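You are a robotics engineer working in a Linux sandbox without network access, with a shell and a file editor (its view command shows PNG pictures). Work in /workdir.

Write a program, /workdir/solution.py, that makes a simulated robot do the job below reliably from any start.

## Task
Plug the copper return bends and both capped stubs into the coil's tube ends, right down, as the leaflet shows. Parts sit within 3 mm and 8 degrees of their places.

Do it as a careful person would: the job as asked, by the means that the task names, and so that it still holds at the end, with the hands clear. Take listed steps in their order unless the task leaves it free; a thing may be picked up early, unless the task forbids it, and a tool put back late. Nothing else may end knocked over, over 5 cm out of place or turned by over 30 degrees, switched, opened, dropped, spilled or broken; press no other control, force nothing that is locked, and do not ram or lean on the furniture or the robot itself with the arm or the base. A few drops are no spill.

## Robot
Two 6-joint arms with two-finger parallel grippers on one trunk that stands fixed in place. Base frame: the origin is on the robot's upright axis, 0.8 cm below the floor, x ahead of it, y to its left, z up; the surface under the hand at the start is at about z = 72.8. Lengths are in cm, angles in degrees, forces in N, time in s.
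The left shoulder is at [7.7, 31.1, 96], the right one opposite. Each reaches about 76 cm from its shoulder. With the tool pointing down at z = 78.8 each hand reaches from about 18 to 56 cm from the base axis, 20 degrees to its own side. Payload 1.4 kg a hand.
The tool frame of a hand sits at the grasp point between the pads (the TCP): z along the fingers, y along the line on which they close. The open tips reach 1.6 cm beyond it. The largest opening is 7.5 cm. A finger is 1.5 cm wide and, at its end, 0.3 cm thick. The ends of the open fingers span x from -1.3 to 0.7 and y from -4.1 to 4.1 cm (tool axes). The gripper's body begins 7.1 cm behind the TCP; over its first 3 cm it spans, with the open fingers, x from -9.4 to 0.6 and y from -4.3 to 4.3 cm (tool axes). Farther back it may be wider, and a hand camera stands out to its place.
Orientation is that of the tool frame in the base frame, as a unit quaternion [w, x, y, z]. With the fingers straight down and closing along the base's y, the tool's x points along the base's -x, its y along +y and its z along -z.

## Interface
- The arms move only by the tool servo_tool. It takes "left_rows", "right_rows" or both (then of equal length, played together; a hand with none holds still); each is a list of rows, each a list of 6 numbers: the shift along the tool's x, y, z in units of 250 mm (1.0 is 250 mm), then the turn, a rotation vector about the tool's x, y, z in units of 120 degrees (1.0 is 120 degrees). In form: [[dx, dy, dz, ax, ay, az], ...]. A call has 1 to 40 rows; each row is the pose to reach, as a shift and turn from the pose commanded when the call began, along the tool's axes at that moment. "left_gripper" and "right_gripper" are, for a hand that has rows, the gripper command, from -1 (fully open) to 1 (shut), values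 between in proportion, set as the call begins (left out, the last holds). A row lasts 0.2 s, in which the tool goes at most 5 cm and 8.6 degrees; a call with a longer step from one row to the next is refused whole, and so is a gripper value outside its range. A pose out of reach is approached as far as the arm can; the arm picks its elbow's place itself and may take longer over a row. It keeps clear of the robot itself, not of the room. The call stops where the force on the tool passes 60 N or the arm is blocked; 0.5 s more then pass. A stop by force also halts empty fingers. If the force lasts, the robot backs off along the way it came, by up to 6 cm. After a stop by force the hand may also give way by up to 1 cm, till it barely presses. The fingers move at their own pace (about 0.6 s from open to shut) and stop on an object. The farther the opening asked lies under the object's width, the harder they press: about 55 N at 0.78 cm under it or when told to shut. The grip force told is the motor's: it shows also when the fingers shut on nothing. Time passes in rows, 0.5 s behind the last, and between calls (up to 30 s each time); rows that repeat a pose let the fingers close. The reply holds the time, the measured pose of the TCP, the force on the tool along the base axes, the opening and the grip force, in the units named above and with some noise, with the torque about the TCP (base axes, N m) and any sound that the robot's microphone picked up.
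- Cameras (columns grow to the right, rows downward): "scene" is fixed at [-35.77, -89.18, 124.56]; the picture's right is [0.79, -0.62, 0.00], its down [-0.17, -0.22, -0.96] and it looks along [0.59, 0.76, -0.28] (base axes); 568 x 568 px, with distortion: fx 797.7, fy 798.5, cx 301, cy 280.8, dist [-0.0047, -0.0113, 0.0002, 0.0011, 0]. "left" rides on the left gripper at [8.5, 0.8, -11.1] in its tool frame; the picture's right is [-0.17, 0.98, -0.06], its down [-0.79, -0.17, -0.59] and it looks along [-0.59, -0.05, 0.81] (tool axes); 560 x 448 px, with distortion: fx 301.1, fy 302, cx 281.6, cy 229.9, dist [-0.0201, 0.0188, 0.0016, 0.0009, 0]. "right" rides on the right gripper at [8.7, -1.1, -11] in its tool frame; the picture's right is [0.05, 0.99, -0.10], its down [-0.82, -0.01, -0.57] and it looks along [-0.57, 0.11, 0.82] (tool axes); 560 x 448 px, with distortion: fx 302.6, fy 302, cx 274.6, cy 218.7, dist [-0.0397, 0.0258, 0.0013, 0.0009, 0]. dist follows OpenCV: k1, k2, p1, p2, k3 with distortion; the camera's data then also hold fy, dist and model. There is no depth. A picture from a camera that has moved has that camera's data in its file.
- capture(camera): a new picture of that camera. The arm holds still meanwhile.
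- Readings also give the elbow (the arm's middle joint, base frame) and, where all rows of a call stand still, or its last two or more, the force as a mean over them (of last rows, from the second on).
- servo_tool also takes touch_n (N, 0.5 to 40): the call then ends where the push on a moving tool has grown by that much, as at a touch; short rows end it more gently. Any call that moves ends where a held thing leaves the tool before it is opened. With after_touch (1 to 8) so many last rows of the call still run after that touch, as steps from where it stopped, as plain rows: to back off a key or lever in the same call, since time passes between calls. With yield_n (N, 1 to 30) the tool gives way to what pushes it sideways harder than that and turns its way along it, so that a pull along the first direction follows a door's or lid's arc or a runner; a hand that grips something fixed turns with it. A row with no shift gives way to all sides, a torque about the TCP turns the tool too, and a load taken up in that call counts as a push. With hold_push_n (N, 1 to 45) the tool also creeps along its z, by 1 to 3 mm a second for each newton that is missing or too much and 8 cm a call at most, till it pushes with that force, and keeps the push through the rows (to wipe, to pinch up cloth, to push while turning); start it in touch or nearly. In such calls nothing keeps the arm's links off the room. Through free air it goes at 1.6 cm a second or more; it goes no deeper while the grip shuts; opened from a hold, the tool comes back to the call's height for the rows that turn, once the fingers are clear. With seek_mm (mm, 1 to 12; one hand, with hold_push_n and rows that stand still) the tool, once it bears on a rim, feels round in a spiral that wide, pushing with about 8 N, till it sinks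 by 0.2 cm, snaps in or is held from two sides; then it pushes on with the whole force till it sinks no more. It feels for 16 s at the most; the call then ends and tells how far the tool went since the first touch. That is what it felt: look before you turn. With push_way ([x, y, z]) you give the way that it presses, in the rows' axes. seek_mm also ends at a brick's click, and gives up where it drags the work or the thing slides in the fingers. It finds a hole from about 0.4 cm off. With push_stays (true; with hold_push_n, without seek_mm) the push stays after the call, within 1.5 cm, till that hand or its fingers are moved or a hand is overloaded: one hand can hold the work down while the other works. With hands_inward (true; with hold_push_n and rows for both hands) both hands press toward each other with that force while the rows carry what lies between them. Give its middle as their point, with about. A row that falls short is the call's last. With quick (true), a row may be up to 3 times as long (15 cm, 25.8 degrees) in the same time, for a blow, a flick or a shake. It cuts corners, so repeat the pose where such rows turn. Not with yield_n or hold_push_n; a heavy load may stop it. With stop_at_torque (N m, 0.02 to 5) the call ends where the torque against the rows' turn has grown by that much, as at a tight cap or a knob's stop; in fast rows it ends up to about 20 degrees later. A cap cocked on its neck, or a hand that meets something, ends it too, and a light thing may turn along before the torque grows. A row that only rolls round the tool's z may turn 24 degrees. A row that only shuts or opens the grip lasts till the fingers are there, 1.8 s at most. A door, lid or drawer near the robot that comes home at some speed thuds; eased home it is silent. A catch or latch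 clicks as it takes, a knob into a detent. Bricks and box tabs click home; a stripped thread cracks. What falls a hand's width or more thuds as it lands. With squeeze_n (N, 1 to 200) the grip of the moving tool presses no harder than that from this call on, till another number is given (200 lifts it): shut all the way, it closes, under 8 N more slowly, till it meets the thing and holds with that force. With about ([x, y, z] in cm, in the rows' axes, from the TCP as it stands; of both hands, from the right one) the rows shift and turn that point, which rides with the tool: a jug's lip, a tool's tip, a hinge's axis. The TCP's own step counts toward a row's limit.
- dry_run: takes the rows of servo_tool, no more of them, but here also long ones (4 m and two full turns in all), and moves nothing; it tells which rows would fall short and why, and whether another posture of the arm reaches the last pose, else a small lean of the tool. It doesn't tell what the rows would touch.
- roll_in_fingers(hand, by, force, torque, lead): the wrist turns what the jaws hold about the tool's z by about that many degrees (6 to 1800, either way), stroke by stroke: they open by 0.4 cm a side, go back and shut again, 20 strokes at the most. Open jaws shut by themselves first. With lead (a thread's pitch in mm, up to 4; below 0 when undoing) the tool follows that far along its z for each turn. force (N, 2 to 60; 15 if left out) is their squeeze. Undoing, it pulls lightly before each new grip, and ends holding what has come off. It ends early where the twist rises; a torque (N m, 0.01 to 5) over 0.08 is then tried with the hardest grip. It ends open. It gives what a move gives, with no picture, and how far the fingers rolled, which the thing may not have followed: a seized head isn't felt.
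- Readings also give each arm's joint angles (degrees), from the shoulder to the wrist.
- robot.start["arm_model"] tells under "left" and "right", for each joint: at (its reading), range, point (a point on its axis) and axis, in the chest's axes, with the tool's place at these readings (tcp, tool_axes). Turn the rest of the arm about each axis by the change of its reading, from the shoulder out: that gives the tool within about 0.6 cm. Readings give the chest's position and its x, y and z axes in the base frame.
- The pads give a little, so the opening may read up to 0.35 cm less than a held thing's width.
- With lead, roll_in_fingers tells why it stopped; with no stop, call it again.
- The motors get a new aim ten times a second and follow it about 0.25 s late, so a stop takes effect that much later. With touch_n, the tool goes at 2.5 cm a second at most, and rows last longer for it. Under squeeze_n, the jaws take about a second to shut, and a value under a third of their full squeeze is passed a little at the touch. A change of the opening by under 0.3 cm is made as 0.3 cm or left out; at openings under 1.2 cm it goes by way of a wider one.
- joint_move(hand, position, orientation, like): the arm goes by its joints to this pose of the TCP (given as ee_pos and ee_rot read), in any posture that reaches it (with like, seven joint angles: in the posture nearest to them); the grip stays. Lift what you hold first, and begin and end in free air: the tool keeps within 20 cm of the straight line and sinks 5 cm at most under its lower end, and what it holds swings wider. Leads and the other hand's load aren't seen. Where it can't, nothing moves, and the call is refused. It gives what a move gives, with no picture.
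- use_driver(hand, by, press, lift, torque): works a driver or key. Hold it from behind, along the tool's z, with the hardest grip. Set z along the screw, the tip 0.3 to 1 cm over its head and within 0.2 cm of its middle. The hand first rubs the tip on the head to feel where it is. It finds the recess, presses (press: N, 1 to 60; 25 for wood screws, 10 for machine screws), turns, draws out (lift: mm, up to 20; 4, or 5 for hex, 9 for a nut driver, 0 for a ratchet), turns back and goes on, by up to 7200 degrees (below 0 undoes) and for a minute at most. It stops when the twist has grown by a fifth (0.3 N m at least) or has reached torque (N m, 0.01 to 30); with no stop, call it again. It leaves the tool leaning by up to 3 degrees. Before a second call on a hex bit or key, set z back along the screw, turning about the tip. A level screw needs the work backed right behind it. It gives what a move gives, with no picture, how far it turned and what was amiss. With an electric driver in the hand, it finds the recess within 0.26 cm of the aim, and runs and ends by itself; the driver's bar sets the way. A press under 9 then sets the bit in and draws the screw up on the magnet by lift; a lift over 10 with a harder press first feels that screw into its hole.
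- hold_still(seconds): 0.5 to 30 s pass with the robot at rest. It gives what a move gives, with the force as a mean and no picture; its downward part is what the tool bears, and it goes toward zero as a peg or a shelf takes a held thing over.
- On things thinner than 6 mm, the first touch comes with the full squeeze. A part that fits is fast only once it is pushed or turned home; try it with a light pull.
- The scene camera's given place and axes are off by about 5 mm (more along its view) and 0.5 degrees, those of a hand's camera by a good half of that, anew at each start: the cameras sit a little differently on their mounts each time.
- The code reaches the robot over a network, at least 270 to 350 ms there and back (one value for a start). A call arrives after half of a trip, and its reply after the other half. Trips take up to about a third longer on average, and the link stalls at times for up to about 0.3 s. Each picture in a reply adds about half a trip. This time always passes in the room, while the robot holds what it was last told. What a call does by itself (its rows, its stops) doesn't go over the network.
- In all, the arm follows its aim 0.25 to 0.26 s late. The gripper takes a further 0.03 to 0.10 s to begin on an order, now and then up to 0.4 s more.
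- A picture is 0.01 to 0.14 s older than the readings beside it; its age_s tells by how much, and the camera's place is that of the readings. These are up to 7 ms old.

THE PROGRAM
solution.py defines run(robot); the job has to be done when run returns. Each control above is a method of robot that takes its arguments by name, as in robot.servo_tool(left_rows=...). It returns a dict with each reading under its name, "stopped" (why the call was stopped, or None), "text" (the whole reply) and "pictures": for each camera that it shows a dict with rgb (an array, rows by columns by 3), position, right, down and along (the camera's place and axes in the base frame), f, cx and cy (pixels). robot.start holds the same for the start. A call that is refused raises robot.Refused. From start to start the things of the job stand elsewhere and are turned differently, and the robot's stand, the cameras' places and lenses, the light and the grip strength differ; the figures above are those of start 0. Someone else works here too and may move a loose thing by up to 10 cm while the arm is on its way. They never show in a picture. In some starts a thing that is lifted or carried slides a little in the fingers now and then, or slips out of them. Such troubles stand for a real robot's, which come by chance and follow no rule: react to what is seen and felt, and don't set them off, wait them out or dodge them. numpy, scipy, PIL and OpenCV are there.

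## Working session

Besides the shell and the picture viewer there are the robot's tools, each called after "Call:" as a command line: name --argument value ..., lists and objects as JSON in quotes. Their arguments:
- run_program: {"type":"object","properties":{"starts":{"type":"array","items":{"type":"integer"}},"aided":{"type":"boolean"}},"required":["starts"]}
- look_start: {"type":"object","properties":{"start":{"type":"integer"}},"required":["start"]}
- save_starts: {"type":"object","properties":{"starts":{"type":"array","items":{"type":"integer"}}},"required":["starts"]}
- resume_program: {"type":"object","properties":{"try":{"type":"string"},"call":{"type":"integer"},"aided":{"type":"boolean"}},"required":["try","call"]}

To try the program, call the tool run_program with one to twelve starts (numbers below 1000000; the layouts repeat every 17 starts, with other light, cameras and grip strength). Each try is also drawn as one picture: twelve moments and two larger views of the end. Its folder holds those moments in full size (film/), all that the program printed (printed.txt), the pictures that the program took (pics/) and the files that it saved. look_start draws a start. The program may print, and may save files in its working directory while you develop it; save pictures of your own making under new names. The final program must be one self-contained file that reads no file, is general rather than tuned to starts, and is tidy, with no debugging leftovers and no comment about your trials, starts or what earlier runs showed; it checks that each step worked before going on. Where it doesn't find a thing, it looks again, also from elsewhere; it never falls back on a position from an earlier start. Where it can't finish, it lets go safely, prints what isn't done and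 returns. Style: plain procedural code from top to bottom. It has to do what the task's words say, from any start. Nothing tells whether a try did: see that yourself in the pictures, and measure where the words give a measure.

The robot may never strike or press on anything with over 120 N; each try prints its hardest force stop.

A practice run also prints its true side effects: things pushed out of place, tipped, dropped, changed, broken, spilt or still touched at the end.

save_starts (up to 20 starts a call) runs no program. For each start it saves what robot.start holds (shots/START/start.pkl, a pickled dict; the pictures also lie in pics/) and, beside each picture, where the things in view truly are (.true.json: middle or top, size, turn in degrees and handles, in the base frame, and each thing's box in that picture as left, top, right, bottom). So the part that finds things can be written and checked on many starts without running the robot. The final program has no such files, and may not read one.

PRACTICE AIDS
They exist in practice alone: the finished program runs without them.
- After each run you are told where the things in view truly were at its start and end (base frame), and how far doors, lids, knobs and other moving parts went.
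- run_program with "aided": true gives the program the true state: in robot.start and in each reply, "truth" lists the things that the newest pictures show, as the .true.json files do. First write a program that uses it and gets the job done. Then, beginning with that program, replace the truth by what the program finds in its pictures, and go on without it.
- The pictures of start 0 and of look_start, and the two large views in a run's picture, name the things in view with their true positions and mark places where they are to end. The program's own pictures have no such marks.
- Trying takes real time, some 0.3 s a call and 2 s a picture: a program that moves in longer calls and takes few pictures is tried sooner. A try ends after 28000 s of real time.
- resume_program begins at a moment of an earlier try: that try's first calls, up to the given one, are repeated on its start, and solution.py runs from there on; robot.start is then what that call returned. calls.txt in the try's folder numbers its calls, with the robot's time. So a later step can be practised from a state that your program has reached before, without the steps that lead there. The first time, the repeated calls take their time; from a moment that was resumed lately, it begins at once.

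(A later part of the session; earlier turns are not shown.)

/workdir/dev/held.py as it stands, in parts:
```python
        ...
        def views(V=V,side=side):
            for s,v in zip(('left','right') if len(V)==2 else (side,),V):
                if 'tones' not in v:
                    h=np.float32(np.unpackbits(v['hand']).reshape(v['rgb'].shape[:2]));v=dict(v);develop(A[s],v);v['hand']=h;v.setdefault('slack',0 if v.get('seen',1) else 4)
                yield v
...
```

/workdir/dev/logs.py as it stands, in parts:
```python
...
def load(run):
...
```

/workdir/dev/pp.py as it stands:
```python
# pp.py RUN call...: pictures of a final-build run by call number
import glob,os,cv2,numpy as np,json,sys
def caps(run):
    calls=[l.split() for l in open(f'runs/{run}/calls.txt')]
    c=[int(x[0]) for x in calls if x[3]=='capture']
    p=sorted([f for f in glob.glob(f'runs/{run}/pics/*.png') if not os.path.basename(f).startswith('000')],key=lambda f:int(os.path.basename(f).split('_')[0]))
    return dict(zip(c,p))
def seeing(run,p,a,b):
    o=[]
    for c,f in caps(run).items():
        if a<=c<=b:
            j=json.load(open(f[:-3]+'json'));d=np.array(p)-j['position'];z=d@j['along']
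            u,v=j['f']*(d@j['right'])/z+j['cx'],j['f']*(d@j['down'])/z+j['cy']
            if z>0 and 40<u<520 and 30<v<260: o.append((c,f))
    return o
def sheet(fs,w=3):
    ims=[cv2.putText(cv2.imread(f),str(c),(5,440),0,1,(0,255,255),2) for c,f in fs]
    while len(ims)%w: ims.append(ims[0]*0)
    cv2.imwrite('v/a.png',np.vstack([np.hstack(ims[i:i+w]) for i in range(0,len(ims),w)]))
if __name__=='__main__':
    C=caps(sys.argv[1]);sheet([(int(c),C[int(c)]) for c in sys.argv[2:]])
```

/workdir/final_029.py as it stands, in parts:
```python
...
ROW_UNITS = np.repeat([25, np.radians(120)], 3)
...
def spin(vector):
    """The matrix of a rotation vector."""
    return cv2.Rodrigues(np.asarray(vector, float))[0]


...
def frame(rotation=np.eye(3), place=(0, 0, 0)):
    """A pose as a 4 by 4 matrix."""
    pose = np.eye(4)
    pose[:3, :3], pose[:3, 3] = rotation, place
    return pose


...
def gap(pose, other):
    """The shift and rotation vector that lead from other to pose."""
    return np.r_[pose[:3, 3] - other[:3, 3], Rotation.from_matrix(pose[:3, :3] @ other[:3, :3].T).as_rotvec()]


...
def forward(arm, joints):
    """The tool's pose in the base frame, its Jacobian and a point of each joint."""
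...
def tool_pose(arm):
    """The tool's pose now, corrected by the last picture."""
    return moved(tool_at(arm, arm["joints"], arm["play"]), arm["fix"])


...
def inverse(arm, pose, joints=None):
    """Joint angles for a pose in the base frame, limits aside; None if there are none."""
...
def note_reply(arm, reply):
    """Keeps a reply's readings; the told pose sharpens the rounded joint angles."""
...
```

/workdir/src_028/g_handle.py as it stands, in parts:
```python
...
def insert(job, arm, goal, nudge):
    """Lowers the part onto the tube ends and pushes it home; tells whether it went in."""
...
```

View /workdir/v/a.png

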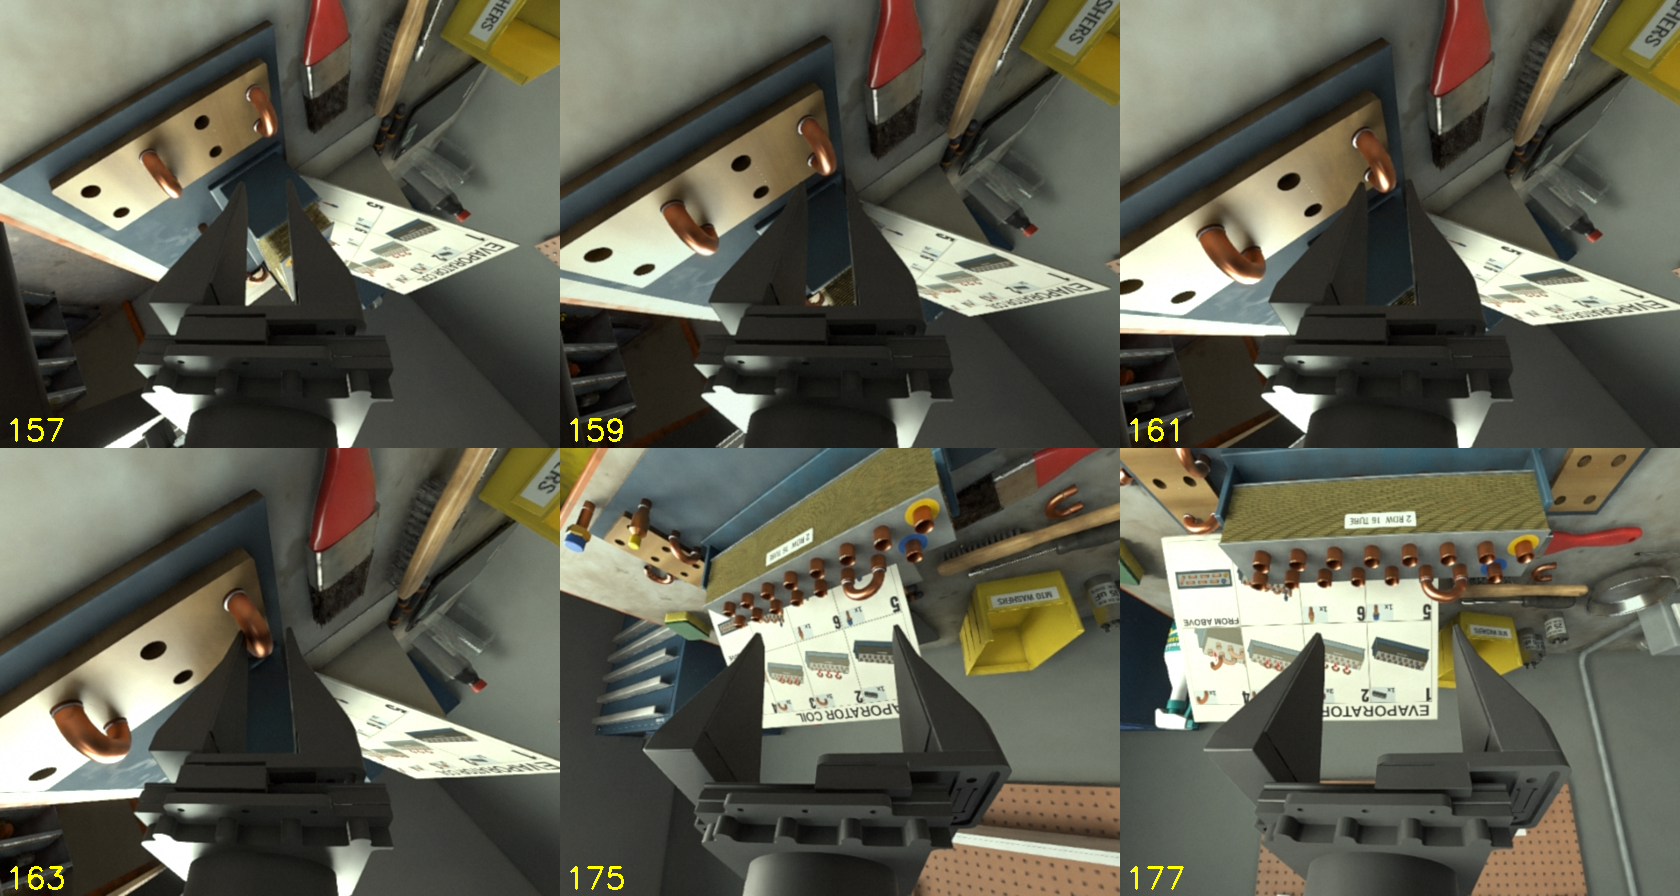

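```bash
cd /workdir && cat > dev/t70.py <<'EOF'
import glob,re,pickle,os,numpy as np
rows=[]
for f in sorted(glob.glob('runs/0*/note.txt')):
    run=f.split('/')[1]
    if int(run[:3])<15 or int(run[:3]) in (23,24,25,26,27): continue
    L=open(f).read().split('\n')
    for i,l in enumerate(L):
        m=re.match(r'\[(\d+)\] PLAN (\d+) bend (\w+) \[(.*?)\] ([\d.-]+) \((.*?)\)',l)
        if not m: continue
        if float(m[5])<0.5: continue
        nxt=[]
        for k in L[i+1:]:
            if 'PLAN' in k: break
            nxt.append(k)
        g=[k for k in nxt if '] grip ' in k];p=[k for k in nxt if '] pull ' in k];h=[k for k in nxt if '] held ' in k];s=[k for k in nxt if 'SETBACK' in k]
        roll=abs(float(m[6].split(',')[0]))
        rows.append((roll,run,m[2],m[3],m[4],m[6],g[0].split('grip')[1] if g else '',p[0].split('pull')[1] if p else '',h[0].split('held')[1][:48] if h else '',s[0][-34:] if s else ''))
import collections
print(collections.Counter(r[0] for r in rows))
print(collections.Counter(r[0] for r in rows if 'slipped' in r[-1]))
for r in rows:
    if r[0]>=48: print(re.sub(r'\s+',' ',' | '.join(map(str,r[1:]))))
EOF
python3 dev/t70.py
```

```text
Counter({24.0: 234, 0.0: 187, 36.0: 49, 48.0: 2, 79.0: 1, 60.0: 1})
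Counter({24.0: 22, 0.0: 10, 36.0: 3})
016_start26 | 1 | left | 2. 23. -12. | 48, 27, 0, np.float64(1.1 | 1.15 [ 0.15 -0.08 -0. -0.19 0.26 -0.04] | [0.15 0.23 0.19 0.22 0.28 4.51] 4.50 | [ 0.08 -0.17 0.06 -1.15 0.31 1.9 ] 0.94 [(0. | 
019_start51 | 5 | right | -10. -31. -13. | -79, 57, -44, np.float64(0.4 | 1.06 [-0.01 -0.17 0.11 0.39 -0.01 -0.03] | [0.63 0.74] 1.50 | [-0.3 -0.06 0.23 2.39 4.33 -3.29] 0.93 [(0. | 
020_start107 | 4 | right | -7. -31. -13. | -48, 42, 0, 1.1 | 1.12 [ 0.1 -0.06 -0.05 0.05 0.39 0.18] | [0.89 1.03] 1.50 | [ 0.13 0.1 -0.03 0.23 0.73 2.57] 0.97 [(0. | 
021_start77 | 5 | right | -3. -29. -13. | 60, -3, 0, 1.2 | 1.23 [-0.1 -0.02 -0.23 -0.03 0.07 0.71] | [0.35 0.67 0.49] 1.50 | [-0.13 -0.02 -0.06 -0.72 11.42 1.35] 0.93 [(0. | 77] SETBACK no part can be gripped
```

```bash
cd /workdir && cat > dev/t71.py <<'EOF'
import sys,json,numpy as np
sys.path.insert(0,'dev')
from pp import caps
np.set_printoptions(precision=2,suppress=True)
run=sys.argv[1];C=caps(run)
for c in sys.argv[2:]:
    f=C[int(c)];side='left' if 'left' in f else 'right'
    j=json.load(open(f[:-3]+'json'));j0=json.load(open(f'runs/{run}/pics/000_{side}.json'))
    R=lambda j:np.c_[j['right'],j['down'],j['along']]
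    T=R(j)@R(j0).T@np.diag([-1,1,-1.])
    print(c,side,j['position'],'x',T[:,0],'y',T[:,1],'z',T[:,2],'roll',np.degrees(np.arcsin(T[2,1])))
EOF
python3 dev/t71.py 029_start130 163; cat >> dev/t70.py <<'EOF'
print()
for r in rows:
    if r[0]==36 or 'slipped' in r[-1]: print(re.sub(r'\s+',' ',' | '.join(map(str,r[1:]))).replace('np.float64(',''))
EOF
python3 dev/t70.py | tail -n +8 | cut -c1-230
```

```text
163 left [61.17, 36.36, 81.67] x [ 0.31  0.86 -0.4 ] y [ 0.85 -0.06  0.53] z [ 0.43 -0.5  -0.75] roll 31.696329832064116
015_start10 | 1 | left | 2. 23. -12. | 36, 27, 0, 1.1 | 1.23 [-0.04 0.04 -0.07 -0.35 -0.22 0.15] | | [-0.06 -0.11 -0.13 -0.4 4.8 0.42] 0.92 [(0. | 
015_start11 | 0 | left | -3. 23. -12. | 36, 12, 0, 1.2 | 1.20 [ 0.19 0.09 -0.14 -0.14 -0.31 0.13] | | [-0.04 -0.19 -0.23 1.79 5.03 -1.08] 0.96 [(0. | 
015_start11 | 1 | left | 2. 23. -13. | 36, 27, 0, 1.1 | 1.22 [ 0.15 0.02 -0.09 -0.24 0.29 -0.63] | | [-0. -0.31 -0.15 0.25 3.47 -2.9 ] 0.92 [(0. | 
015_start11 | 4 | left | -7. 23. -12. | 36, 12, 0, 1.2 | | | | 307] SETBACK there is no clear way
015_start11 | 4 | left | -7. 23. -12. | 36, 27, 0, 1.1 | 1.22 [-0.01 0.11 0.11 -0.16 -0.2 0.29] | | [-0.25 -0.03 -0.07 0.27 7.53 -0.54] 0.92 [(0. | 
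015_start13 | 0 | left | -3. 23. -12. | 36, 12, 0, 1.2 | 1.18 [-0.04 -0.09 -0. 0.19 -0.37 0.38] | | [ 0.06 0.04 -0.03 0.82 1.58 -0.13] 0.97 [(0. | 
015_start5 | 2 | left | -2. -23. -12. | 36, 12, 0, 1.2 | 1.16 [ 0.1 0.09 -0.05 -0.04 0.87 0.91] | | [ 0.01 -0.23 -0.01 -3.68 2.06 3.11] 0.95 [(0. | 
015_start5 | 6 | right | 3. -31. -13. | 36, 12, 0, 1.2 | 1.16 [-0.06 -0.17 0.13 0.17 -0.01 0.24] | | [-0.1 0.04 0.14 -0.23 1.11 4.68] 0.95 [(0. | 
015_start9 | 0 | left | -2. 23. -12. | 36, 12, 0, 1.2 | 1.17 [ 0.21 -0.01 -0.03 0.1 0.24 -0.24] | | [ 0.1 0.1 0.17 2.61 -2.31 3.56] 0.97 [(0. | 
015_start9 | 1 | left | -7. 23. -12. | 36, 12, 0, 1.2 | 1.14 [ 0.05 -0.02 -0.03 0.12 0.27 -0.26] | | [ 0.05 -0.09 -0.01 -0.36 0.84 0.42] 0.96 [(0. | 
016_start18 | 0 | left | -2. 23. -12. | 36, 12, 0, 1.2 | 1.20 [ 0.01 -0.02 -0.01 0.16 0.22 -0.09] | [0.28 0.31 0.32 1.31] 1.50 | [-0.06 -0.06 -0. -0.53 2.88 1.24] 0.97 [(0. | 
016_start22 | 1 | left | -2. -23. -12. | 36, 12, 0, 1.2 | 1.12 [-0.04 0.25 -0.24 -0.3 -0.55 0.59] | [0.17 0.03 1.11] 4.50 | [-0.13 -0.06 -0.3 -0.11 7.96 1.84] 0.98 [(0. | 
016_start22 | 6 | right | 3. -31. -13. | 36, 12, 0, 1.2 | 1.19 [ 0.04 -0.09 0.02 0.36 0.23 -0.26] | [0.64 0.78] 1.50 | [ 0.04 -0.03 0.06 -1.87 0.93 0.81] 0.97 [(0. | 
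016_start26 | 0 | left | -2. 23. -12. | 36, 12, 0, 1.2 | 1.13 [ 0.18 -0.01 -0.12 0.22 0.17 -0.19] | [0.01 0.07 0.32 3.5 ] 7.50 | [-0.08 -0.15 -0.12 1.17 5.41 -2.27] 0.93 [(0. | 
016_start28 | 0 | left | -2. 23. -12. | 36, 12, 0, 1.2 | 1.16 [ 0.12 -0.07 -0.13 -0.06 -0.23 0.27] | [0.04 0.27 0.16 0.23 0.15 3.2 ] 4.50 | [ 0.13 -0.16 -0.1 0.04 0.76 -0.75] 0.96 [(0. | 
016_start28 | 1 | left | 3. 23. -13. | 36, 27, 0, 1.1 | 1.16 [-0.07 0.16 -0.03 0.19 -0.21 0.98] | [0.01 0.05 5.57] 7.50 | [-0.22 -0.03 -0.14 -1.32 8.17 3.21] 0.95 [(0. | 
016_start28 | 4 | left | -7. 23. -12. | 36, 12, 0, 1.2 | 1.16 [ 0.12 -0.02 0.01 -0.1 -0.36 0.15] | [0.35 0.36 1.36] 1.50 | [-0.07 -0.19 -0.09 0.17 3.73 -1.01] 0.98 [(0. | 
018_start38 | 2 | right | 3. -31. -13. | -36, 27, 0, 1.1 | 1.24 [ 0.09 -0.04 -0.1 0.16 -0.05 -0.03] | [0.43 0.66 0.56] 1.50 | [-0.01 0.05 -0.02 -0.81 2.17 0.97] 0.96 [(0. | 
018_start38 | 6 | left | -11. 17. -12. | 0, 42, 0, 1.4 | 1.10 [ 0.05 -0.15 0.07 -0.04 -0.21 -0.24] | [1. 0.94] 1.50 | | he part slipped out of the fingers
018_start39 | 2 | left | -2. -23. -12. | 36, 12, 0, 1.2 | 1.12 [-0.01 0.24 -0.22 0.09 0.18 1.04] | [0.25 0.13 0.56 3.51] 4.50 | [-0.06 -0.22 -0.35 -3.73 7.14 2.18] 0.96 [(0. | 
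018_start39 | 6 | right | 3. -31. -13. | 36, 12, 0, 1.2 | 1.15 [-0.08 -0.16 -0. 0.14 0.49 0.02] | [0.62 0.66] 1.50 | [ 0.05 0.05 0.03 -0.84 -0.06 0.39] 0.96 [(0. | 
018_start43 | 0 | left | -2. 23. -12. | 36, 12, 0, 1.2 | 1.20 [-0.01 0.06 -0.01 0.04 -0.06 0.28] | [0.04 0.07 3.15] 7.50 | [-0.03 -0.01 0.03 -0.66 1.74 1.23] 0.95 [(0. | 
018_start47 | 0 | left | -2. 23. -12. | 36, 12, 0, 1.2 | 1.25 [ 0.06 -0.07 -0.02 0.34 0.03 -0.27] | [0.09 0.49 3.06] 4.50 | [ 0.07 -0.08 -0.02 -0.08 0.75 -0.32] 0.97 [(0. | 
019_start51 | 3 | left | -12. 23. -12. | 0, 12, 0, 1.4 | 1.03 [ 0.06 -0.11 0.03 -0.09 0.07 0.2 ] | [0.61 0.88] 1.50 | | he part slipped out of the fingers
019_start51 | 5 | right | 2. -23. -12. | 0, 27, 0, 1.4 | 1.01 [-0.05 -0.1 -0.15 0.25 0.21 -0.14] | [0.39 0.64 0.81] 1.50 | | he part slipped out of the fingers
019_start53 | 1 | left | 2. 23. -12. | 24, 27, 0, 1.2 | 1.19 [ 0.11 0.09 -0.15 -0.33 0.06 -0.09] | [0.21 0.21 0.25 0.78] 1.50 | | he part slipped out of the fingers
019_start53 | 5 | right | -9. -28. -12. | 0, 27, 0, 1.4 | 1.01 [-0.14 -0. -0.03 -0.17 -0.31 0.01] | [1.1 1.21] 1.50 | | he part slipped out of the fingers
019_start54 | 0 | left | -13. 18. -12. | -36, -18, 0, 1.8 | 1.40 [ 0.1 -0.11 -0.17 0.93 -0.23 -0.34] | [0.56 0.63] 1.50 | [ 0.1 -0.04 -0.21 -0.44 5.14 3.63] 0.98 [(0. | 
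019_start54 | 1 | left | -2. 23. -12. | 36, 12, 0, 1.2 | 1.17 [ 0.05 0.14 0.05 -0.07 0.25 0.96] | [0.53 1.06] 1.50 | [-0.13 -0.22 0.02 -2.4 3.98 2.18] 0.96 [(0. | 
019_start54 | 4 | left | -7. 23. -12. | 0, 12, 0, 1.4 | 1.05 [ 0.1 0.08 0.08 -0.26 -0.02 0.32] | [0.69 0.78] 1.50 | | he part slipped out of the fingers
019_start56 | 0 | left | -13. 15. -12. | -24, -3, 0, 1.5 | 1.21 [-0.12 -0.01 -0.05 0.01 -0.02 -0.03] | [0.62 0.66] 1.50 | | he part slipped out of the fingers
019_start56 | 1 | left | -2. -23. -13. | 36, 12, 0, 1.2 | 1.21 [-0.27 0.01 -0.17 0.06 -0.34 1.56] | [0.16 0.05 0.62 3.73] 4.50 | [ 0.16 0.02 -0.13 -3.35 0.46 4. ] 0.96 [(0. | 
019_start56 | 2 | right | -6. -31. -13. | -36, 42, 0, 1.1 | 1.21 [ 0.07 -0.04 -0.02 -0.08 -0.02 0.35] | [0.77 0.96] 1.50 | [-0.23 -0.17 0.05 -1.16 5.67 -2.76] 0.98 [(0. | 
019_start56 | 6 | right | 3. -31. -13. | 36, 12, 0, 1.2 | 1.18 [-0.07 -0.05 -0.18 0.01 -0.11 -0.16] | [0.86 0.94] 1.50 | [ 0.04 0.11 -0.12 -1.15 0.47 0.74] 0.97 [(0. | 
019_start57 | 2 | right | -7. -23. -12. | 0, -18, 0, 2.1 | 1.11 [-0.05 -0.02 0.21 -0. 0.24 0.22] | [0.61 0.73] 1.50 | | he part slipped out of the fingers
019_start58 | 0 | left | -11. 16. -12. | 24, 12, 0, 1.3 | 1.18 [ 0. 0.13 0.04 -0.18 0.01 0.08] | [0.38 0.43 0.35] 1.50 | | he part slipped out of the fingers
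019_start58 | 1 | right | -2. -23. -12. | -24, 27, 0, 1.2 | 1.15 [ 0.11 0.01 -0.08 0.1 0.2 0.37] | [0.28 0.3 0.3 0.73] 1.50 | | he part slipped out of the fingers
019_start60 | 0 | left | -2. 23. -13. | 36, 12, 0, 1.2 | 1.15 [ 0.06 -0.01 -0.06 -0.04 0.09 -0.26] | [0.08 0.33 0.24 0.22 3.39] 4.50 | [ 0.04 -0.05 0.05 -0.71 0.79 0.08] 0.93 [(0. | 
019_start60 | 2 | right | -14. 10. -12. | -24, 27, 0, 1.2 | 1.15 [ 0.14 0. -0.05 -0.36 0.08 -0.16] | [0.54 0.77] 1.50 | | he part slipped out of the fingers
019_start60 | 6 | right | -2. -29. -13. | 24, 12, 0, 1.3 | 1.15 [-0.21 0.05 -0.13 -0.52 -0.16 -0.04] | [0.65 0.71] 1.50 | | he part slipped out of the fingers
019_start66 | 1 | right | -7. 23. -12. | -24, 27, 0, 1.2 | 1.22 [ 0.07 0.09 -0.1 0.59 0.78 -0.04] | [0.1 0.51 1.81] 4.50 | | he part slipped out of the fingers
019_start66 | 1 | right | -13. 10. -12. | -24, 27, 0, 1.2 | 1.19 [ 0.04 -0.09 0.17 0.8 -0.44 0.07] | [0.39 0.56 0.6 ] 1.50 | [-0.85 0.33 -0.1 -0.56 20. 3.51] 0.78 [(0. | he part slipped out of the fingers
020_start101 | 1 | left | 2. 23. -12. | 36, 27, 0, 1.1 | 1.17 [-0.02 -0.06 -0.01 0.13 -0.02 0.42] | [0.15 0.13 0.29 0.23 0.24 6.25] 7.50 | [-0.12 0.02 -0.05 -0.01 5.27 4.7 ] 0.95 [(0. | 
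020_start104 | 0 | left | -7. 23. -12. | 24, 12, 0, 1.3 | 1.16 [ 0.12 0.01 0.11 -0.01 0.12 -0.19] | [0.27 0.3 0.39 0.89] 1.50 | | he part slipped out of the fingers
020_start104 | 5 | left | -3. 23. -12. | 36, 12, 0, 1.2 | | | | CK a part is not where it was seen
020_start105 | 0 | left | -13. 18. -12. | -36, -18, 0, 1.8 | 1.44 [ 0.13 -0.1 -0.25 0.66 0.28 -0.69] | [0.46 0.73] 1.50 | [ 0.04 0.02 -0.21 0.44 6.68 5.5 ] 0.98 [(0. | 
020_start106 | 2 | right | 3. -31. -13. | -36, 27, 0, 1.1 | 1.26 [ 0.24 0.06 -0.03 -0.09 0.11 0.02] | [0.43 0.29 0.39] 1.50 | [-0.06 0.12 0.16 0.52 1.04 1.94] 0.98 [(0. | 
020_start107 | 2 | left | -2. -23. -12. | 36, 12, 0, 1.2 | 1.12 [-0.07 0.22 -0.31 -0.18 0.04 0.01] | [0.36 0.38 0.09 3.32] 4.50 | [ 0.01 -0.14 -0.28 -0.8 4.7 0.62] 0.96 [(0. | 
020_start107 | 3 | left | -2. 23. -12. | -24, -3, 0, 1.5 | 1.19 [-0.13 -0.06 0.02 -0.16 0.22 -0.07] | [0.19 0.4 0.31 1.01] 1.50 | | he part slipped out of the fingers
020_start107 | 6 | right | 3. -31. -13. | 36, 12, 0, 1.2 | 1.14 [-0.22 -0.07 -0.08 -0.19 -0.19 0.08] | [0.74 1.18] 1.50 | [-0.09 0.27 -0.05 0.76 0.53 5.87] 0.94 [(0. | 
021_start70 | 1 | left | 3. 23. -12. | 24, 27, 0, 1.2 | 1.12 [ 0.05 -0. -0.16 0.16 -0.42 -0.19] | [0.01 0.56 2.49] 4.50 | | he part slipped out of the fingers
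021_start70 | 2 | right | -9. -7. -13. | -24, 12, 0, 1.3 | 1.12 [ 0. -0.01 0.12 0.48 -0.22 -0.14] | [0.94 1.08] 1.50 | | he part slipped out of the fingers
021_start71 | 0 | left | -2. 23. -12. | 36, 12, 0, 1.2 | 1.26 [ 0.05 -0.05 0.01 0.2 0.28 0.1 ] | [0.09 0.36 0.44 2.55] 4.50 | | he part slipped out of the fingers
021_start71 | 0 | left | -13. 18. -12. | -36, -18, 0, 1.8 | 1.41 [ 0.13 -0.12 -0.18 0.33 -0.01 -0.26] | [0.62 0.65] 1.50 | [ 0.04 -0.03 -0.14 0.24 6.01 4.33] 0.96 [(0. | 
021_start71 | 5 | right | -2. -23. -12. | -24, 27, 0, 1.2 | 1.22 [ 0.06 -0.18 -0.03 -0.07 0.18 0.07] | [0.43 0.98] 1.50 | | he part slipped out of the fingers
021_start71 | 4 | left | -12. -11. -13. | 36, 12, 0, 1.2 | 1.18 [-0.03 0.09 0.03 -0.35 -0.01 -0.02] | [0.64 0.65] 1.50 | [-0.06 -0.04 -0.08 -0.61 3.22 2.21] 0.94 [(0. | 
021_start73 | 0 | left | 3. 23. -12. | -24, -18, 0, 1.9 | 1.23 [ 0.02 0.15 -0.17 -0.33 0.05 -0.21] | [0.08 0.12 0.08 0.13 0.12 8.99] 16.50 | | he part slipped out of the fingers
021_start73 | 1 | left | -2. -23. -12. | 36, 12, 0, 1.2 | 1.17 [-0.11 -0.04 0.02 -0.41 -0.4 -0.35] | [0.09 0.49 0.26 3.03] 4.50 | [ 0.05 -0.03 0.1 -0.07 -0.42 2.05] 0.94 [(0. | 
021_start73 | 4 | right | -6. -31. -13. | -36, 42, 0, 1.1 | 1.17 [ 0.15 -0.07 -0.05 0.13 0.34 0.29] | [0.79 0.99] 1.50 | | he part slipped out of the fingers
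021_start74 | 0 | left | -12. 28. -12. | 24, 27, 0, 1.2 | 1.25 [ 0.08 0.04 0.06 -0.23 0.07 0.1 ] | [0.5 0.66] 1.50 | | he part slipped out of the fingers
021_start76 | 1 | left | -14. 30. -13. | 24, 12, 0, 1.3 | 1.13 [ 0.03 -0.07 0.01 0.21 0.02 0.07] | [0.45 0.46 0.49] 1.50 | | he part slipped out of the fingers
021_start76 | 3 | left | -11. 10. -13. | 0, 12, 0, 1.4 | 1.03 [-0.1 0.19 -0.21 -0.97 1.32 0.85] | [0.41 0.42 0.52] 1.50 | | he part slipped out of the fingers
021_start77 | 0 | left | -2. 23. -12. | 36, 12, 0, 1.2 | 1.12 [ 0.06 0.14 -0.04 -0.34 0.04 0.16] | [0.04 0.35 0.46 3.49] 4.50 | | he part slipped out of the fingers
021_start77 | 0 | left | -7. 23. -13. | 36, 12, 0, 1.2 | 1.14 [ 0.12 0.11 0.03 -0.3 0.04 -0.01] | [0.03 0.29 0.28 0.32 3.23] 4.50 | [-0.18 -0.06 0.03 -0.65 4.76 1.54] 0.96 [(0. | 
021_start77 | 1 | right | 2. -23. -12. | -24, 27, 0, 1.2 | 1.14 [0.07 0.03 0. 0.02 0.01 0.01] | | | he part slipped out of the fingers
021_start77 | 1 | right | -14. 10. -12. | -36, 27, 0, 1.1 | 1.15 [-0.1 0.12 0.04 0. -0.03 -0.06] | [0.67 0.54] 1.50 | [ 0.04 -0.09 -0. -0.07 1.14 -4.19] 0.93 [(0. | 
021_start77 | 3 | left | 3. 23. -12. | 24, 27, 0, 1.2 | 1.14 [ 0.09 0.14 -0.09 -0.14 0.08 -0.02] | [0.1 2.19] 4.50 | | he part slipped out of the fingers
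021_start80 | 1 | left | -2. 23. -12. | 24, 27, 0, 1.2 | 1.20 [-0.06 -0.08 -0.04 -0.07 0.01 -0.16] | [0.18 0.33 0.88] 1.50 | | he part slipped out of the fingers
021_start80 | 3 | left | -1. 23. -12. | 0, 27, 0, 1.4 | 1.08 [ 0.25 -0.1 0.12 0.55 -0.05 0.23] | [0.62 0.69] 1.50 | | he part slipped out of the fingers
021_start82 | 0 | left | -7. 23. -12. | 0, 12, 0, 1.4 | 1.02 [ 0.09 0.05 0.07 -0.32 0.01 0.02] | [0.42 0.4 0.46] 1.50 | | he part slipped out of the fingers
021_start82 | 4 | left | -8. 23. -12. | 0, 12, 0, 1.4 | 1.10 [ 0.09 0. 0.04 -1.11 1.07 0.85] | [0.56 0.69] 1.50 | | he part slipped out of the fingers
021_start84 | 0 | left | -2. 23. -12. | 24, 27, 0, 1.2 | 1.15 [ 0.11 0.05 -0.06 -0.03 0.28 -0.21] | [0.14 0.29 0.32 2.16] 4.50 | | he part slipped out of the fingers
021_start84 | 0 | left | 3. 23. -13. | 36, 27, 0, 1.1 | 1.20 [ 0.05 0.02 -0.05 -0.08 0.13 0.73] | [0.11 0.18 0.19 0.18 0.28 3.34] 4.50 | [-0.07 -0.09 0. -1.12 3.53 1.87] 0.96 [(0. | 
021_start84 | 1 | right | -14. 10. -12. | -24, 27, 0, 1.2 | 1.22 [ 0.01 -0.02 0.01 -0.02 0.04 -0.11] | [0.38 0.47 0.48] 1.50 | [ 0.04 0. 0.06 0.7 -0.8 -0.73] 0.95 [(0. | he part slipped out of the fingers
021_start84 | 2 | right | -7. -23. -12. | -24, 12, 0, 1.3 | 1.26 [-0.09 -0.09 0.18 0.07 -0.13 -0.5 ] | | | he part slipped out of the fingers
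021_start84 | 5 | left | -7. 23. -12. | 36, 12, 0, 1.2 | 1.18 [ 0.1 0.09 0.1 -0.4 -0.12 0.25] | [0.42 0.31 1.26] 1.50 | [-0.25 -0.17 -0.07 -0.19 7.3 0.35] 0.95 [(0. | 
028_start123 | 2 | right | 3. -31. -13. | -36, 27, 0, 1.1 | 1.19 [ 0.1 -0.06 -0.12 0.06 0.1 -0.07] | [0.23 0.21 0.21 0.48] 1.50 | [-0.06 0.07 -0.01 -0.53 2.71 -0.53] 0.93 [(0. | 
028_start123 | 5 | left | -10. -1. -12. | 36, 12, 0, 1.2 | 1.19 [-0.02 -0.12 0.13 -0.01 -0.41 0.14] | [1.35] 1.50 | [ 0.18 -0.2 -0.13 -0.21 -0.83 0.59] 0.99 [(0. | 
028_start124 | 2 | left | -2. -23. -12. | 36, 12, 0, 1.2 | 1.24 [-0.03 0.08 -0.09 -0.08 0.2 0.97] | [0.26 0. 2.84] 4.50 | [ 0. -0.16 -0.08 -3.71 2.53 2.98] 0.96 [(0. | 
028_start124 | 6 | right | 3. -31. -13. | 36, 12, 0, 1.2 | 1.18 [-0.05 0.07 -0.11 -0.17 -0.32 -0.12] | [1.33] 1.50 | [-0.07 -0.04 -0.14 -4.46 3.19 1.73] 0.96 [(0. | 
028_start128 | 0 | left | -2. 23. -13. | 36, 12, 0, 1.2 | 1.18 [ 0.07 -0.03 -0.11 -0.1 0.2 0.19] | [0.03 0.54 0.41 3.3 ] 4.50 | [ 0.03 -0.05 -0.03 -0.06 1.73 0.89] 0.94 [(0. | 
```

```bash
cd /workdir && cat > dev/t72.py <<'EOF'
import sys,re,pickle,numpy as np
exec(open('final_029.py').read())
np.set_printoptions(precision=2,suppress=True,linewidth=220)
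def load(run):
    log=pickle.load(open(f'runs/{run}/log.pkl','rb'));arms=pickle.load(open(f'runs/{run}/views.pkl','rb'))[1]
    for a in arms.values(): a['joints']=a['at'].copy();a['command']=a['at'].copy();a['fix']=np.zeros(6)
    out=[]
    for n,k,r,t in log:
        st={}
        for s,a in arms.items():
            rows=None
            if not isinstance(r,str):
                if n=='servo_tool' and s+'_rows' in k:
                    o=forward(a,a['command'])[0];q=a['command'];rows=[]
                    for row in k[s+'_rows']:
                        v=np.array(row)*ROW_UNITS;q2=inverse(a,o@frame(spin(v[3:]),v[:3]),q);q=q if q2 is None else q2;rows.append(q)
                    a['command']=q
                if n=='joint_move' and k['hand']==s: a['command']=a['joints']
                if s+'_ee_pos' in r: note_reply(a,r)
            st[s]=dict(q=a['joints'],c=a['command'],rows=rows,tool=tool_pose(a),r=r,k=k,n=n)
        out.append(st)
    return out,arms
if __name__=='__main__':
  for run in sys.argv[1:]:
    out,arms=load(run);L=open(f'runs/{run}/note.txt').read().split('\n')
    for l in L:
        if ' PLAN ' in l: plan=l;side=l.split()[4]
        m=re.match(r'\[(\d+)\] pull \[(.*?)\]',l)
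        if m:
            st=np.array(m[2].split(),float);e=int(m[1])
            if st.max()<2.5: continue
            print(run,plan[:80]);b=e-len(st);T0=out[b-1][side]['tool'];rid=frame(place=(0,0,.6))
            print('   q',np.degrees(out[b][side]['q']))
            for i in range(b,e+1):
                s,p=out[i][side],out[i-1][side]
                print('   ask',np.degrees(s['c']-p['q']),'got',np.degrees(s['q']-p['q']),'pose',np.r_[gap(s['tool']@rid,T0@rid)[:3],np.degrees(gap(s['tool'],T0)[3:])],s['r'][side+'_opening'])
EOF
OMP_NUM_THREADS=1 python3 dev/t72.py 016_start28 020_start101 028_start128 028_start124 021_start73
```

```text
016_start28 [75] PLAN 0 bend left [ -2.  23. -12.] 1.00 (36, 12, 0, np.float64(1.2)) 1.30 1.
   q [  8.05  44.83 104.25  -1.97  79.88 -85.3 ]
   ask [ 0.04  0.05 -0.1   0.07 -0.11 -0.07] got [-0.02 -0.01  0.02 -0.07 -0.02 -0.  ] pose [ 0.02  0.    0.02 -0.   -0.07  0.  ] 1.16
   ask [-0.   -2.47 -1.63 -1.4   0.06 -0.91] got [ 0.   -0.04 -0.15 -0.05  0.   -0.09] pose [ 0.1   0.    0.08  0.03 -0.22 -0.04] 1.16
   ask [-0.   -3.53 -2.31 -3.86  0.99 -1.34] got [ 0.02 -0.36 -0.21  0.52  0.2  -0.1 ] pose [ 0.22  0.03  0.36  0.17 -0.4  -0.07] 1.16
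   ask [-0.   -3.53 -2.32 -3.87  1.   -1.34] got [-0.08 -0.18 -0.23  0.49  0.01  0.02] pose [ 0.25  0.05  0.52  0.17 -0.33 -0.03] 1.16
   ask [-0.   -3.52 -2.33 -3.86  1.   -1.34] got [-0.08 -0.37 -0.07  0.51 -0.02 -0.09] pose [ 0.24  0.06  0.75  0.22 -0.27 -0.08] 1.16
   ask [-0.   -3.52 -2.34 -3.85  1.   -1.34] got [-0.04 -0.22 -0.11  0.38  0.   -0.01] pose [ 0.25  0.07  0.91  0.23 -0.22 -0.08] 1.16
   ask [-0.   -3.52 -2.35 -3.84  1.   -1.34] got [ 0.01 -1.86 -1.53 -2.79  0.01 -0.78] pose [ 2.57  0.02  4.14  0.6  -6.32 -0.67] 1.16
016_start28 [126] PLAN 1 bend left [  3.  23. -13.] 1.00 (36, 27, 0, np.float64(1.1)) 1.49 1
   q [  2.44  54.48  84.72  10.21  61.47 -91.32]
   ask [ 0.01 -0.01  0.02 -0.02  0.    0.07] got [-0.07  0.   -0.02  0.1  -0.   -0.83] pose [ 0.01  0.01  0.01  0.37 -0.24 -0.51] 1.16
   ask [-0.   -2.84 -1.28 -1.71 -1.13 -0.92] got [ 0.02 -0.08 -0.05  0.11 -0.06 -0.79] pose [ 0.02  0.    0.02  0.77 -0.49 -1.09] 1.16
   ask [-0.   -3.99 -2.   -4.04 -1.78 -1.35] got [ 0.01 -0.03 -0.04 -0.02 -0.   -0.4 ] pose [ 0.06 -0.    0.07  0.98 -0.71 -1.37] 1.16
   ask [-0.01 -5.16 -2.72 -6.38 -2.43 -1.79] got [-0.04 -3.52 -1.24 -5.33 -1.19 -0.98] pose [  3.3   -0.06   5.7    1.6  -11.07  -2.62] 1.16
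016_start28 [166] PLAN 2 bend right [  2. -23. -12.] 1.00 (-24, 27, 0, np.float64(1.2)) 1.16
   q [  2.55  45.88  95.47  12.4   66.31 -81.13]
   ask [ 0.03  0.04 -0.06  0.11  0.06  0.03] got [-0.01 -0.   -0.02  0.1  -0.   -0.14] pose [ 0.   -0.    0.   -0.02 -0.02  0.04] 1.19
   ask [ 0.   -2.37 -1.4  -1.2  -0.99 -0.84] got [-0.01 -0.08 -0.05 -0.08 -0.1  -0.07] pose [ 0.02 -0.    0.02 -0.02 -0.06  0.07] 1.19
   ask [ 0.   -3.4  -2.04 -3.03 -1.37 -1.14] got [-0.11 -0.58 -0.02  0.37 -0.1  -0.04] pose [ 0.14 -0.01  0.44  0.04 -0.42  0.05] 1.19
   ask [ 0.   -3.4  -2.07 -3.04 -1.37 -1.15] got [ 0.01 -0.41 -0.21  0.61 -0.04  0.04] pose [ 0.17  0.    0.78  0.06 -0.42  0.05] 1.19
   ask [ 0.   -3.4  -2.08 -3.04 -1.38 -1.15] got [-0.03 -1.84 -1.29 -1.69 -0.41 -0.19] pose [ 2.    0.39  3.38  1.05 -4.97  0.32] 1.19
020_start101 [75] PLAN 0 bend left [ -2.  23. -12.] 1.00 (24, 27, 0, 1.2) 1.28 1.03
   q [  6.87  44.16 101.71   8.24  62.6  -85.19]
   ask [ 0.08  0.05  0.04 -0.11 -0.02  0.14] got [ 0.02  0.01 -0.03  0.01 -0.02 -0.08] pose [ 0.02 -0.01  0.02  0.01 -0.05 -0.04] 1.14
   ask [-0.   -2.38 -1.58 -1.04 -1.1  -0.85] got [-0.02 -0.21 -0.02 -0.01 -0.09 -0.1 ] pose [ 0.06 -0.01  0.09  0.02 -0.16 -0.09] 1.14
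   ask [-0.01 -3.39 -2.21 -2.79 -1.69 -1.16] got [-0.03 -0.33 -0.12  0.37 -0.09 -0.1 ] pose [ 0.19 -0.    0.39  0.03 -0.46 -0.13] 1.14
   ask [-0.01 -3.39 -2.22 -2.8  -1.7  -1.17] got [-0.01 -0.23 -0.17  0.51 -0.04 -0.19] pose [ 0.2  -0.    0.58  0.1  -0.44 -0.29] 1.14
   ask [-0.01 -3.38 -2.23 -2.79 -1.7  -1.17] got [ 0.01 -0.55 -0.02  0.51 -0.07  0.01] pose [ 0.19 -0.01  0.95  0.07 -0.48 -0.3 ] 1.14
   ask [-0.01 -3.38 -2.24 -2.79 -1.71 -1.17] got [-0.01 -1.8  -1.26 -1.81 -0.61 -0.4 ] pose [ 2.17 -0.22  3.48 -0.35 -5.29 -0.9 ] 1.14
020_start101 [200] PLAN 1 bend left [  2.  23. -12.] 1.00 (36, 27, 0, 1.1) 1.53 1.14
   q [  6.85  48.38 100.95  -6.89  62.4  -86.01]
   ask [ 0.09 -0.01  0.12 -0.19 -0.    0.19] got [ 0.01 -0.03  0.02  0.08 -0.08 -0.66] pose [ 0.03 -0.01  0.02  0.27 -0.24 -0.39] 1.17
   ask [-0.01 -2.77 -1.43 -1.77 -1.07 -0.92] got [-0.03 -0.29 -0.03  0.2  -0.11 -0.46] pose [ 0.1  -0.    0.2   0.49 -0.56 -0.73] 1.17
   ask [-0.01 -3.88 -2.13 -4.27 -1.61 -1.37] got [ 0.02 -0.12 -0.02 -0.01 -0.03 -0.23] pose [ 0.17 -0.01  0.33  0.61 -0.81 -0.9 ] 1.17
   ask [-0.02 -4.99 -2.83 -6.78 -2.14 -1.82] got [-0.02 -0.36 -0.02  0.23 -0.07 -0.28] pose [ 0.24 -0.01  0.62  0.75 -1.09 -1.1 ] 1.17
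   ask [-0.02 -4.99 -2.84 -6.81 -2.14 -1.83] got [-0.04 -0.32 -0.02  0.31 -0.02 -0.1 ] pose [ 0.27 -0.    0.85  0.79 -1.16 -1.16] 1.17
   ask [-0.02 -4.99 -2.86 -6.81 -2.15 -1.83] got [-0.02 -0.31 -0.03  0.27 -0.09 -0.22] pose [ 0.3  -0.02  1.08  0.86 -1.33 -1.35] 1.17
   ask [-0.02 -4.99 -2.87 -6.82 -2.15 -1.84] got [-0.02 -3.49 -1.98 -6.28 -1.21 -0.86] pose [  4.32  -0.43   7.41   0.5  -13.21  -2.68] 1.14
028_start128 [75] PLAN 0 bend left [ -2.  23. -13.] 1.00 (36, 12, 0, 1.2) 1.32 1.17
   q [ 13.33  45.27 106.39  -8.9   81.99 -84.7 ]
   ask [ 0.08  0.   -0.   -0.06 -0.1   0.18] got [-0.02 -0.01  0.02 -0.09  0.03 -0.01] pose [ 0.01  0.    0.01  0.   -0.03  0.  ] 1.18
   ask [-0.01 -2.48 -1.27 -1.7   0.94 -0.93] got [ 0.04 -0.14 -0.03 -0.11  0.23 -0.01] pose [ 0.05  0.    0.04  0.03 -0.15  0.02] 1.18
   ask [-0.01 -3.56 -1.96 -4.25  1.23 -1.37] got [-0.02 -0.71  0.02  0.51  0.05 -0.07] pose [ 0.19  0.    0.59  0.04 -0.56  0.02] 1.18
   ask [-0.01 -3.55 -1.98 -4.26  1.24 -1.38] got [ 0.1  -0.64 -0.    0.61  0.36  0.01] pose [ 0.19  0.06  1.    0.31 -0.62  0.18] 1.18
   ask [-0.01 -3.54 -2.   -4.26  1.26 -1.38] got [-0.   -2.21 -0.83 -3.33  0.63 -0.4 ] pose [ 2.42 -0.04  4.34  0.23 -6.8   0.34] 1.18
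028_start128 [215] PLAN 3 bend left [ -7.  23. -12.] 1.00 (24, 12, 0, 1.3) 1.26 1.26
   q [ 13.34  41.28 105.85   7.6   80.48 -83.92]
   ask [ 0.08  0.01 -0.06  0.09  0.11  0.14] got [-0.01 -0.04  0.01 -0.04 -0.03  0.01] pose [ 0.02  0.    0.01 -0.01 -0.04  0.01] 1.18
   ask [-0.01 -2.66 -1.45 -1.25  0.12 -0.85] got [-0.17 -0.34 -0.05  0.2   0.04 -0.07] pose [ 0.12  0.02  0.22 -0.02 -0.32  0.02] 1.18
   ask [-0.01 -2.66 -1.46 -1.26  0.12 -0.86] got [-0.06 -0.18 -0.04  0.16  0.05 -0.01] pose [ 0.15  0.03  0.35 -0.03 -0.37  0.03] 1.18
   ask [-0.02 -3.64 -2.08 -3.02  1.16 -1.16] got [-0.07 -0.62 -0.14  0.64  0.11 -0.09] pose [ 0.2   0.07  0.8   0.07 -0.51  0.05] 1.18
   ask [-0.02 -3.63 -2.11 -3.03  1.17 -1.16] got [-0.   -1.65 -2.21 -1.47  0.21 -0.49] pose [ 2.69 -0.18  3.59 -0.16 -5.67 -0.26] 1.18
028_start128 [255] PLAN 4 bend left [  2.  23. -12.] 1.00 (24, 27, 0, 1.2) 1.41 1.36
   q [  6.82  58.53  72.77  23.88  62.88 -89.71]
   ask [ 0.11  0.06 -0.07 -0.    0.05  0.18] got [ 0.04 -0.03  0.05 -0.06 -0.   -0.02] pose [ 0.01 -0.01  0.01  0.   -0.03 -0.02] 1.21
   ask [-0.01 -2.82 -1.86 -0.99 -1.19 -0.86] got [-0.11 -0.18 -0.49  0.62 -0.08 -0.1 ] pose [ 0.13  0.01  0.25  0.01 -0.14 -0.03] 1.21
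   ask [-0.01 -2.81 -1.87 -0.99 -1.19 -0.86] got [-0.09 -0.03 -0.44  0.63 -0.   -0.  ] pose [ 0.15  0.04  0.42  0.02  0.02 -0.01] 1.18
   ask [-0.01 -2.81 -1.87 -0.99 -1.2  -0.86] got [-0.01 -0.12 -0.07  0.16  0.   -0.01] pose [ 0.17  0.04  0.55  0.02 -0.01 -0.01] 1.18
   ask [-0.02 -3.99 -2.58 -2.74 -1.8  -1.17] got [ 0.09 -2.26 -1.66 -1.7  -0.57 -0.06] pose [ 2.36 -0.16  4.06 -0.4  -5.41 -0.29] 1.18
028_start124 [169] PLAN 2 bend left [ -2. -23. -12.] 1.00 (36, 12, 0, 1.2) 1.75 1.01
   q [ 44.54  68.67  56.4   19.71 104.37 -50.98]
   ask [-0.03  0.15 -0.03  0.09  0.04 -0.08] got [ 0.11 -0.01  0.    0.21  0.27 -1.02] pose [ 0.    0.05  0.02  0.78 -0.13 -0.77] 1.24
   ask [ 0.   -2.85 -1.49 -1.16  1.32 -0.89] got [ 0.11 -0.29  0.02  0.3   0.11 -0.88] pose [ 0.    0.09  0.14  1.47 -0.24 -1.46] 1.2
   ask [ 0.   -2.85 -1.5  -1.16  1.32 -0.89] got [ 0.03 -0.01 -0.09  0.13  0.02 -0.22] pose [ 0.01  0.1   0.17  1.64 -0.26 -1.63] 1.2
   ask [ 0.   -4.1  -2.22 -2.92  2.55 -1.33] got [ 0.06 -2.25 -0.07 -1.9   1.4  -0.61] pose [ 1.08 -0.6   3.04 -0.26 -3.86 -1.25] 1.2
021_start73 [78] PLAN 0 bend left [  3.  23. -12.] 1.00 (-24, -18, 0, 1.9) 1.05 1.78
   q [-24.23  56.35  81.63  24.38  61.8   69.1 ]
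   ask [ 0.1   0.05 -0.01 -0.08 -0.05  0.02] got [-0.09 -0.01 -0.06  0.98 -0.17 -0.  ] pose [-0.26 -0.09 -0.03 -0.33  0.74  0.  ] 1.23
   ask [ 0.   -2.33 -1.41  1.02 -1.66  0.83] got [-0.14 -0.16 -0.24  1.03 -0.17  0.11] pose [-0.46 -0.14  0.05 -0.69  1.45  0.1 ] 1.17
   ask [ 0.01 -3.33 -1.96 -1.29 -3.39  1.1 ] got [-0.02 -0.09 -0.08  0.08 -0.12 -0.  ] pose [-0.42 -0.15  0.17 -0.77  1.34  0.07] 1.17
   ask [ 0.01 -4.34 -2.51 -2.04 -5.12  1.37] got [-0.02 -0.05 -0.07  0.12 -0.11 -0.02] pose [-0.4  -0.17  0.25 -0.87  1.3   0.03] 1.17
   ask [ 0.02 -5.35 -3.06 -2.78 -6.86  1.64] got [-0.04 -0.09 -0.12  0.2  -0.12  0.02] pose [-0.37 -0.18  0.38 -0.99  1.26  0.02] 1.17
   ask [ 0.02 -6.37 -3.61 -3.52 -8.62  1.91] got [-0.03 -0.07 -0.2   0.49 -0.09 -0.05] pose [-0.41 -0.2   0.5  -1.13  1.44 -0.03] 1.17
   ask [  0.02  -7.37  -4.16  -4.18 -10.38   2.17] got [-0.28 -5.83 -3.82 -3.38 -9.27  1.35] pose [  4.04  -0.66   9.58  -5.65 -12.93  -2.37] 1.08
021_start73 [177] PLAN 1 bend left [ -2. -23. -12.] 1.00 (36, 12, 0, 1.2) 1.74 0.96
   q [ 44.53  67.68  58.8   17.52 103.92 -50.38]
   ask [ 0.01 -0.03  0.03  0.19 -0.01 -0.01] got [-0.02 -0.01  0.01 -0.18  0.02 -0.09] pose [ 0.05 -0.04  0.04 -0.1  -0.13 -0.03] 1.17
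   ask [ 0.   -2.66 -1.75 -1.26  1.34 -0.84] got [ 0.01 -0.26  0.07 -0.05  0.16 -0.12] pose [ 0.09 -0.06  0.12 -0.08 -0.27 -0.08] 1.17
   ask [-0.   -3.91 -2.49 -3.09  2.55 -1.29] got [ 0.03 -0.45  0.02  0.24  0.3  -0.22] pose [ 0.22 -0.11  0.61 -0.12 -0.75 -0.12] 1.17
   ask [-0.   -3.91 -2.5  -3.1   2.56 -1.3 ] got [ 0.1  -0.26  0.04  0.21  0.43 -0.08] pose [ 0.27 -0.02  0.87  0.15 -1.05  0.04] 1.17
   ask [-0.   -3.9  -2.51 -3.09  2.59 -1.3 ] got [ 0.05 -1.62 -1.5  -1.99  1.41 -0.4 ] pose [ 1.63 -1.07  3.93 -2.54 -5.08  0.58] 1.17
```

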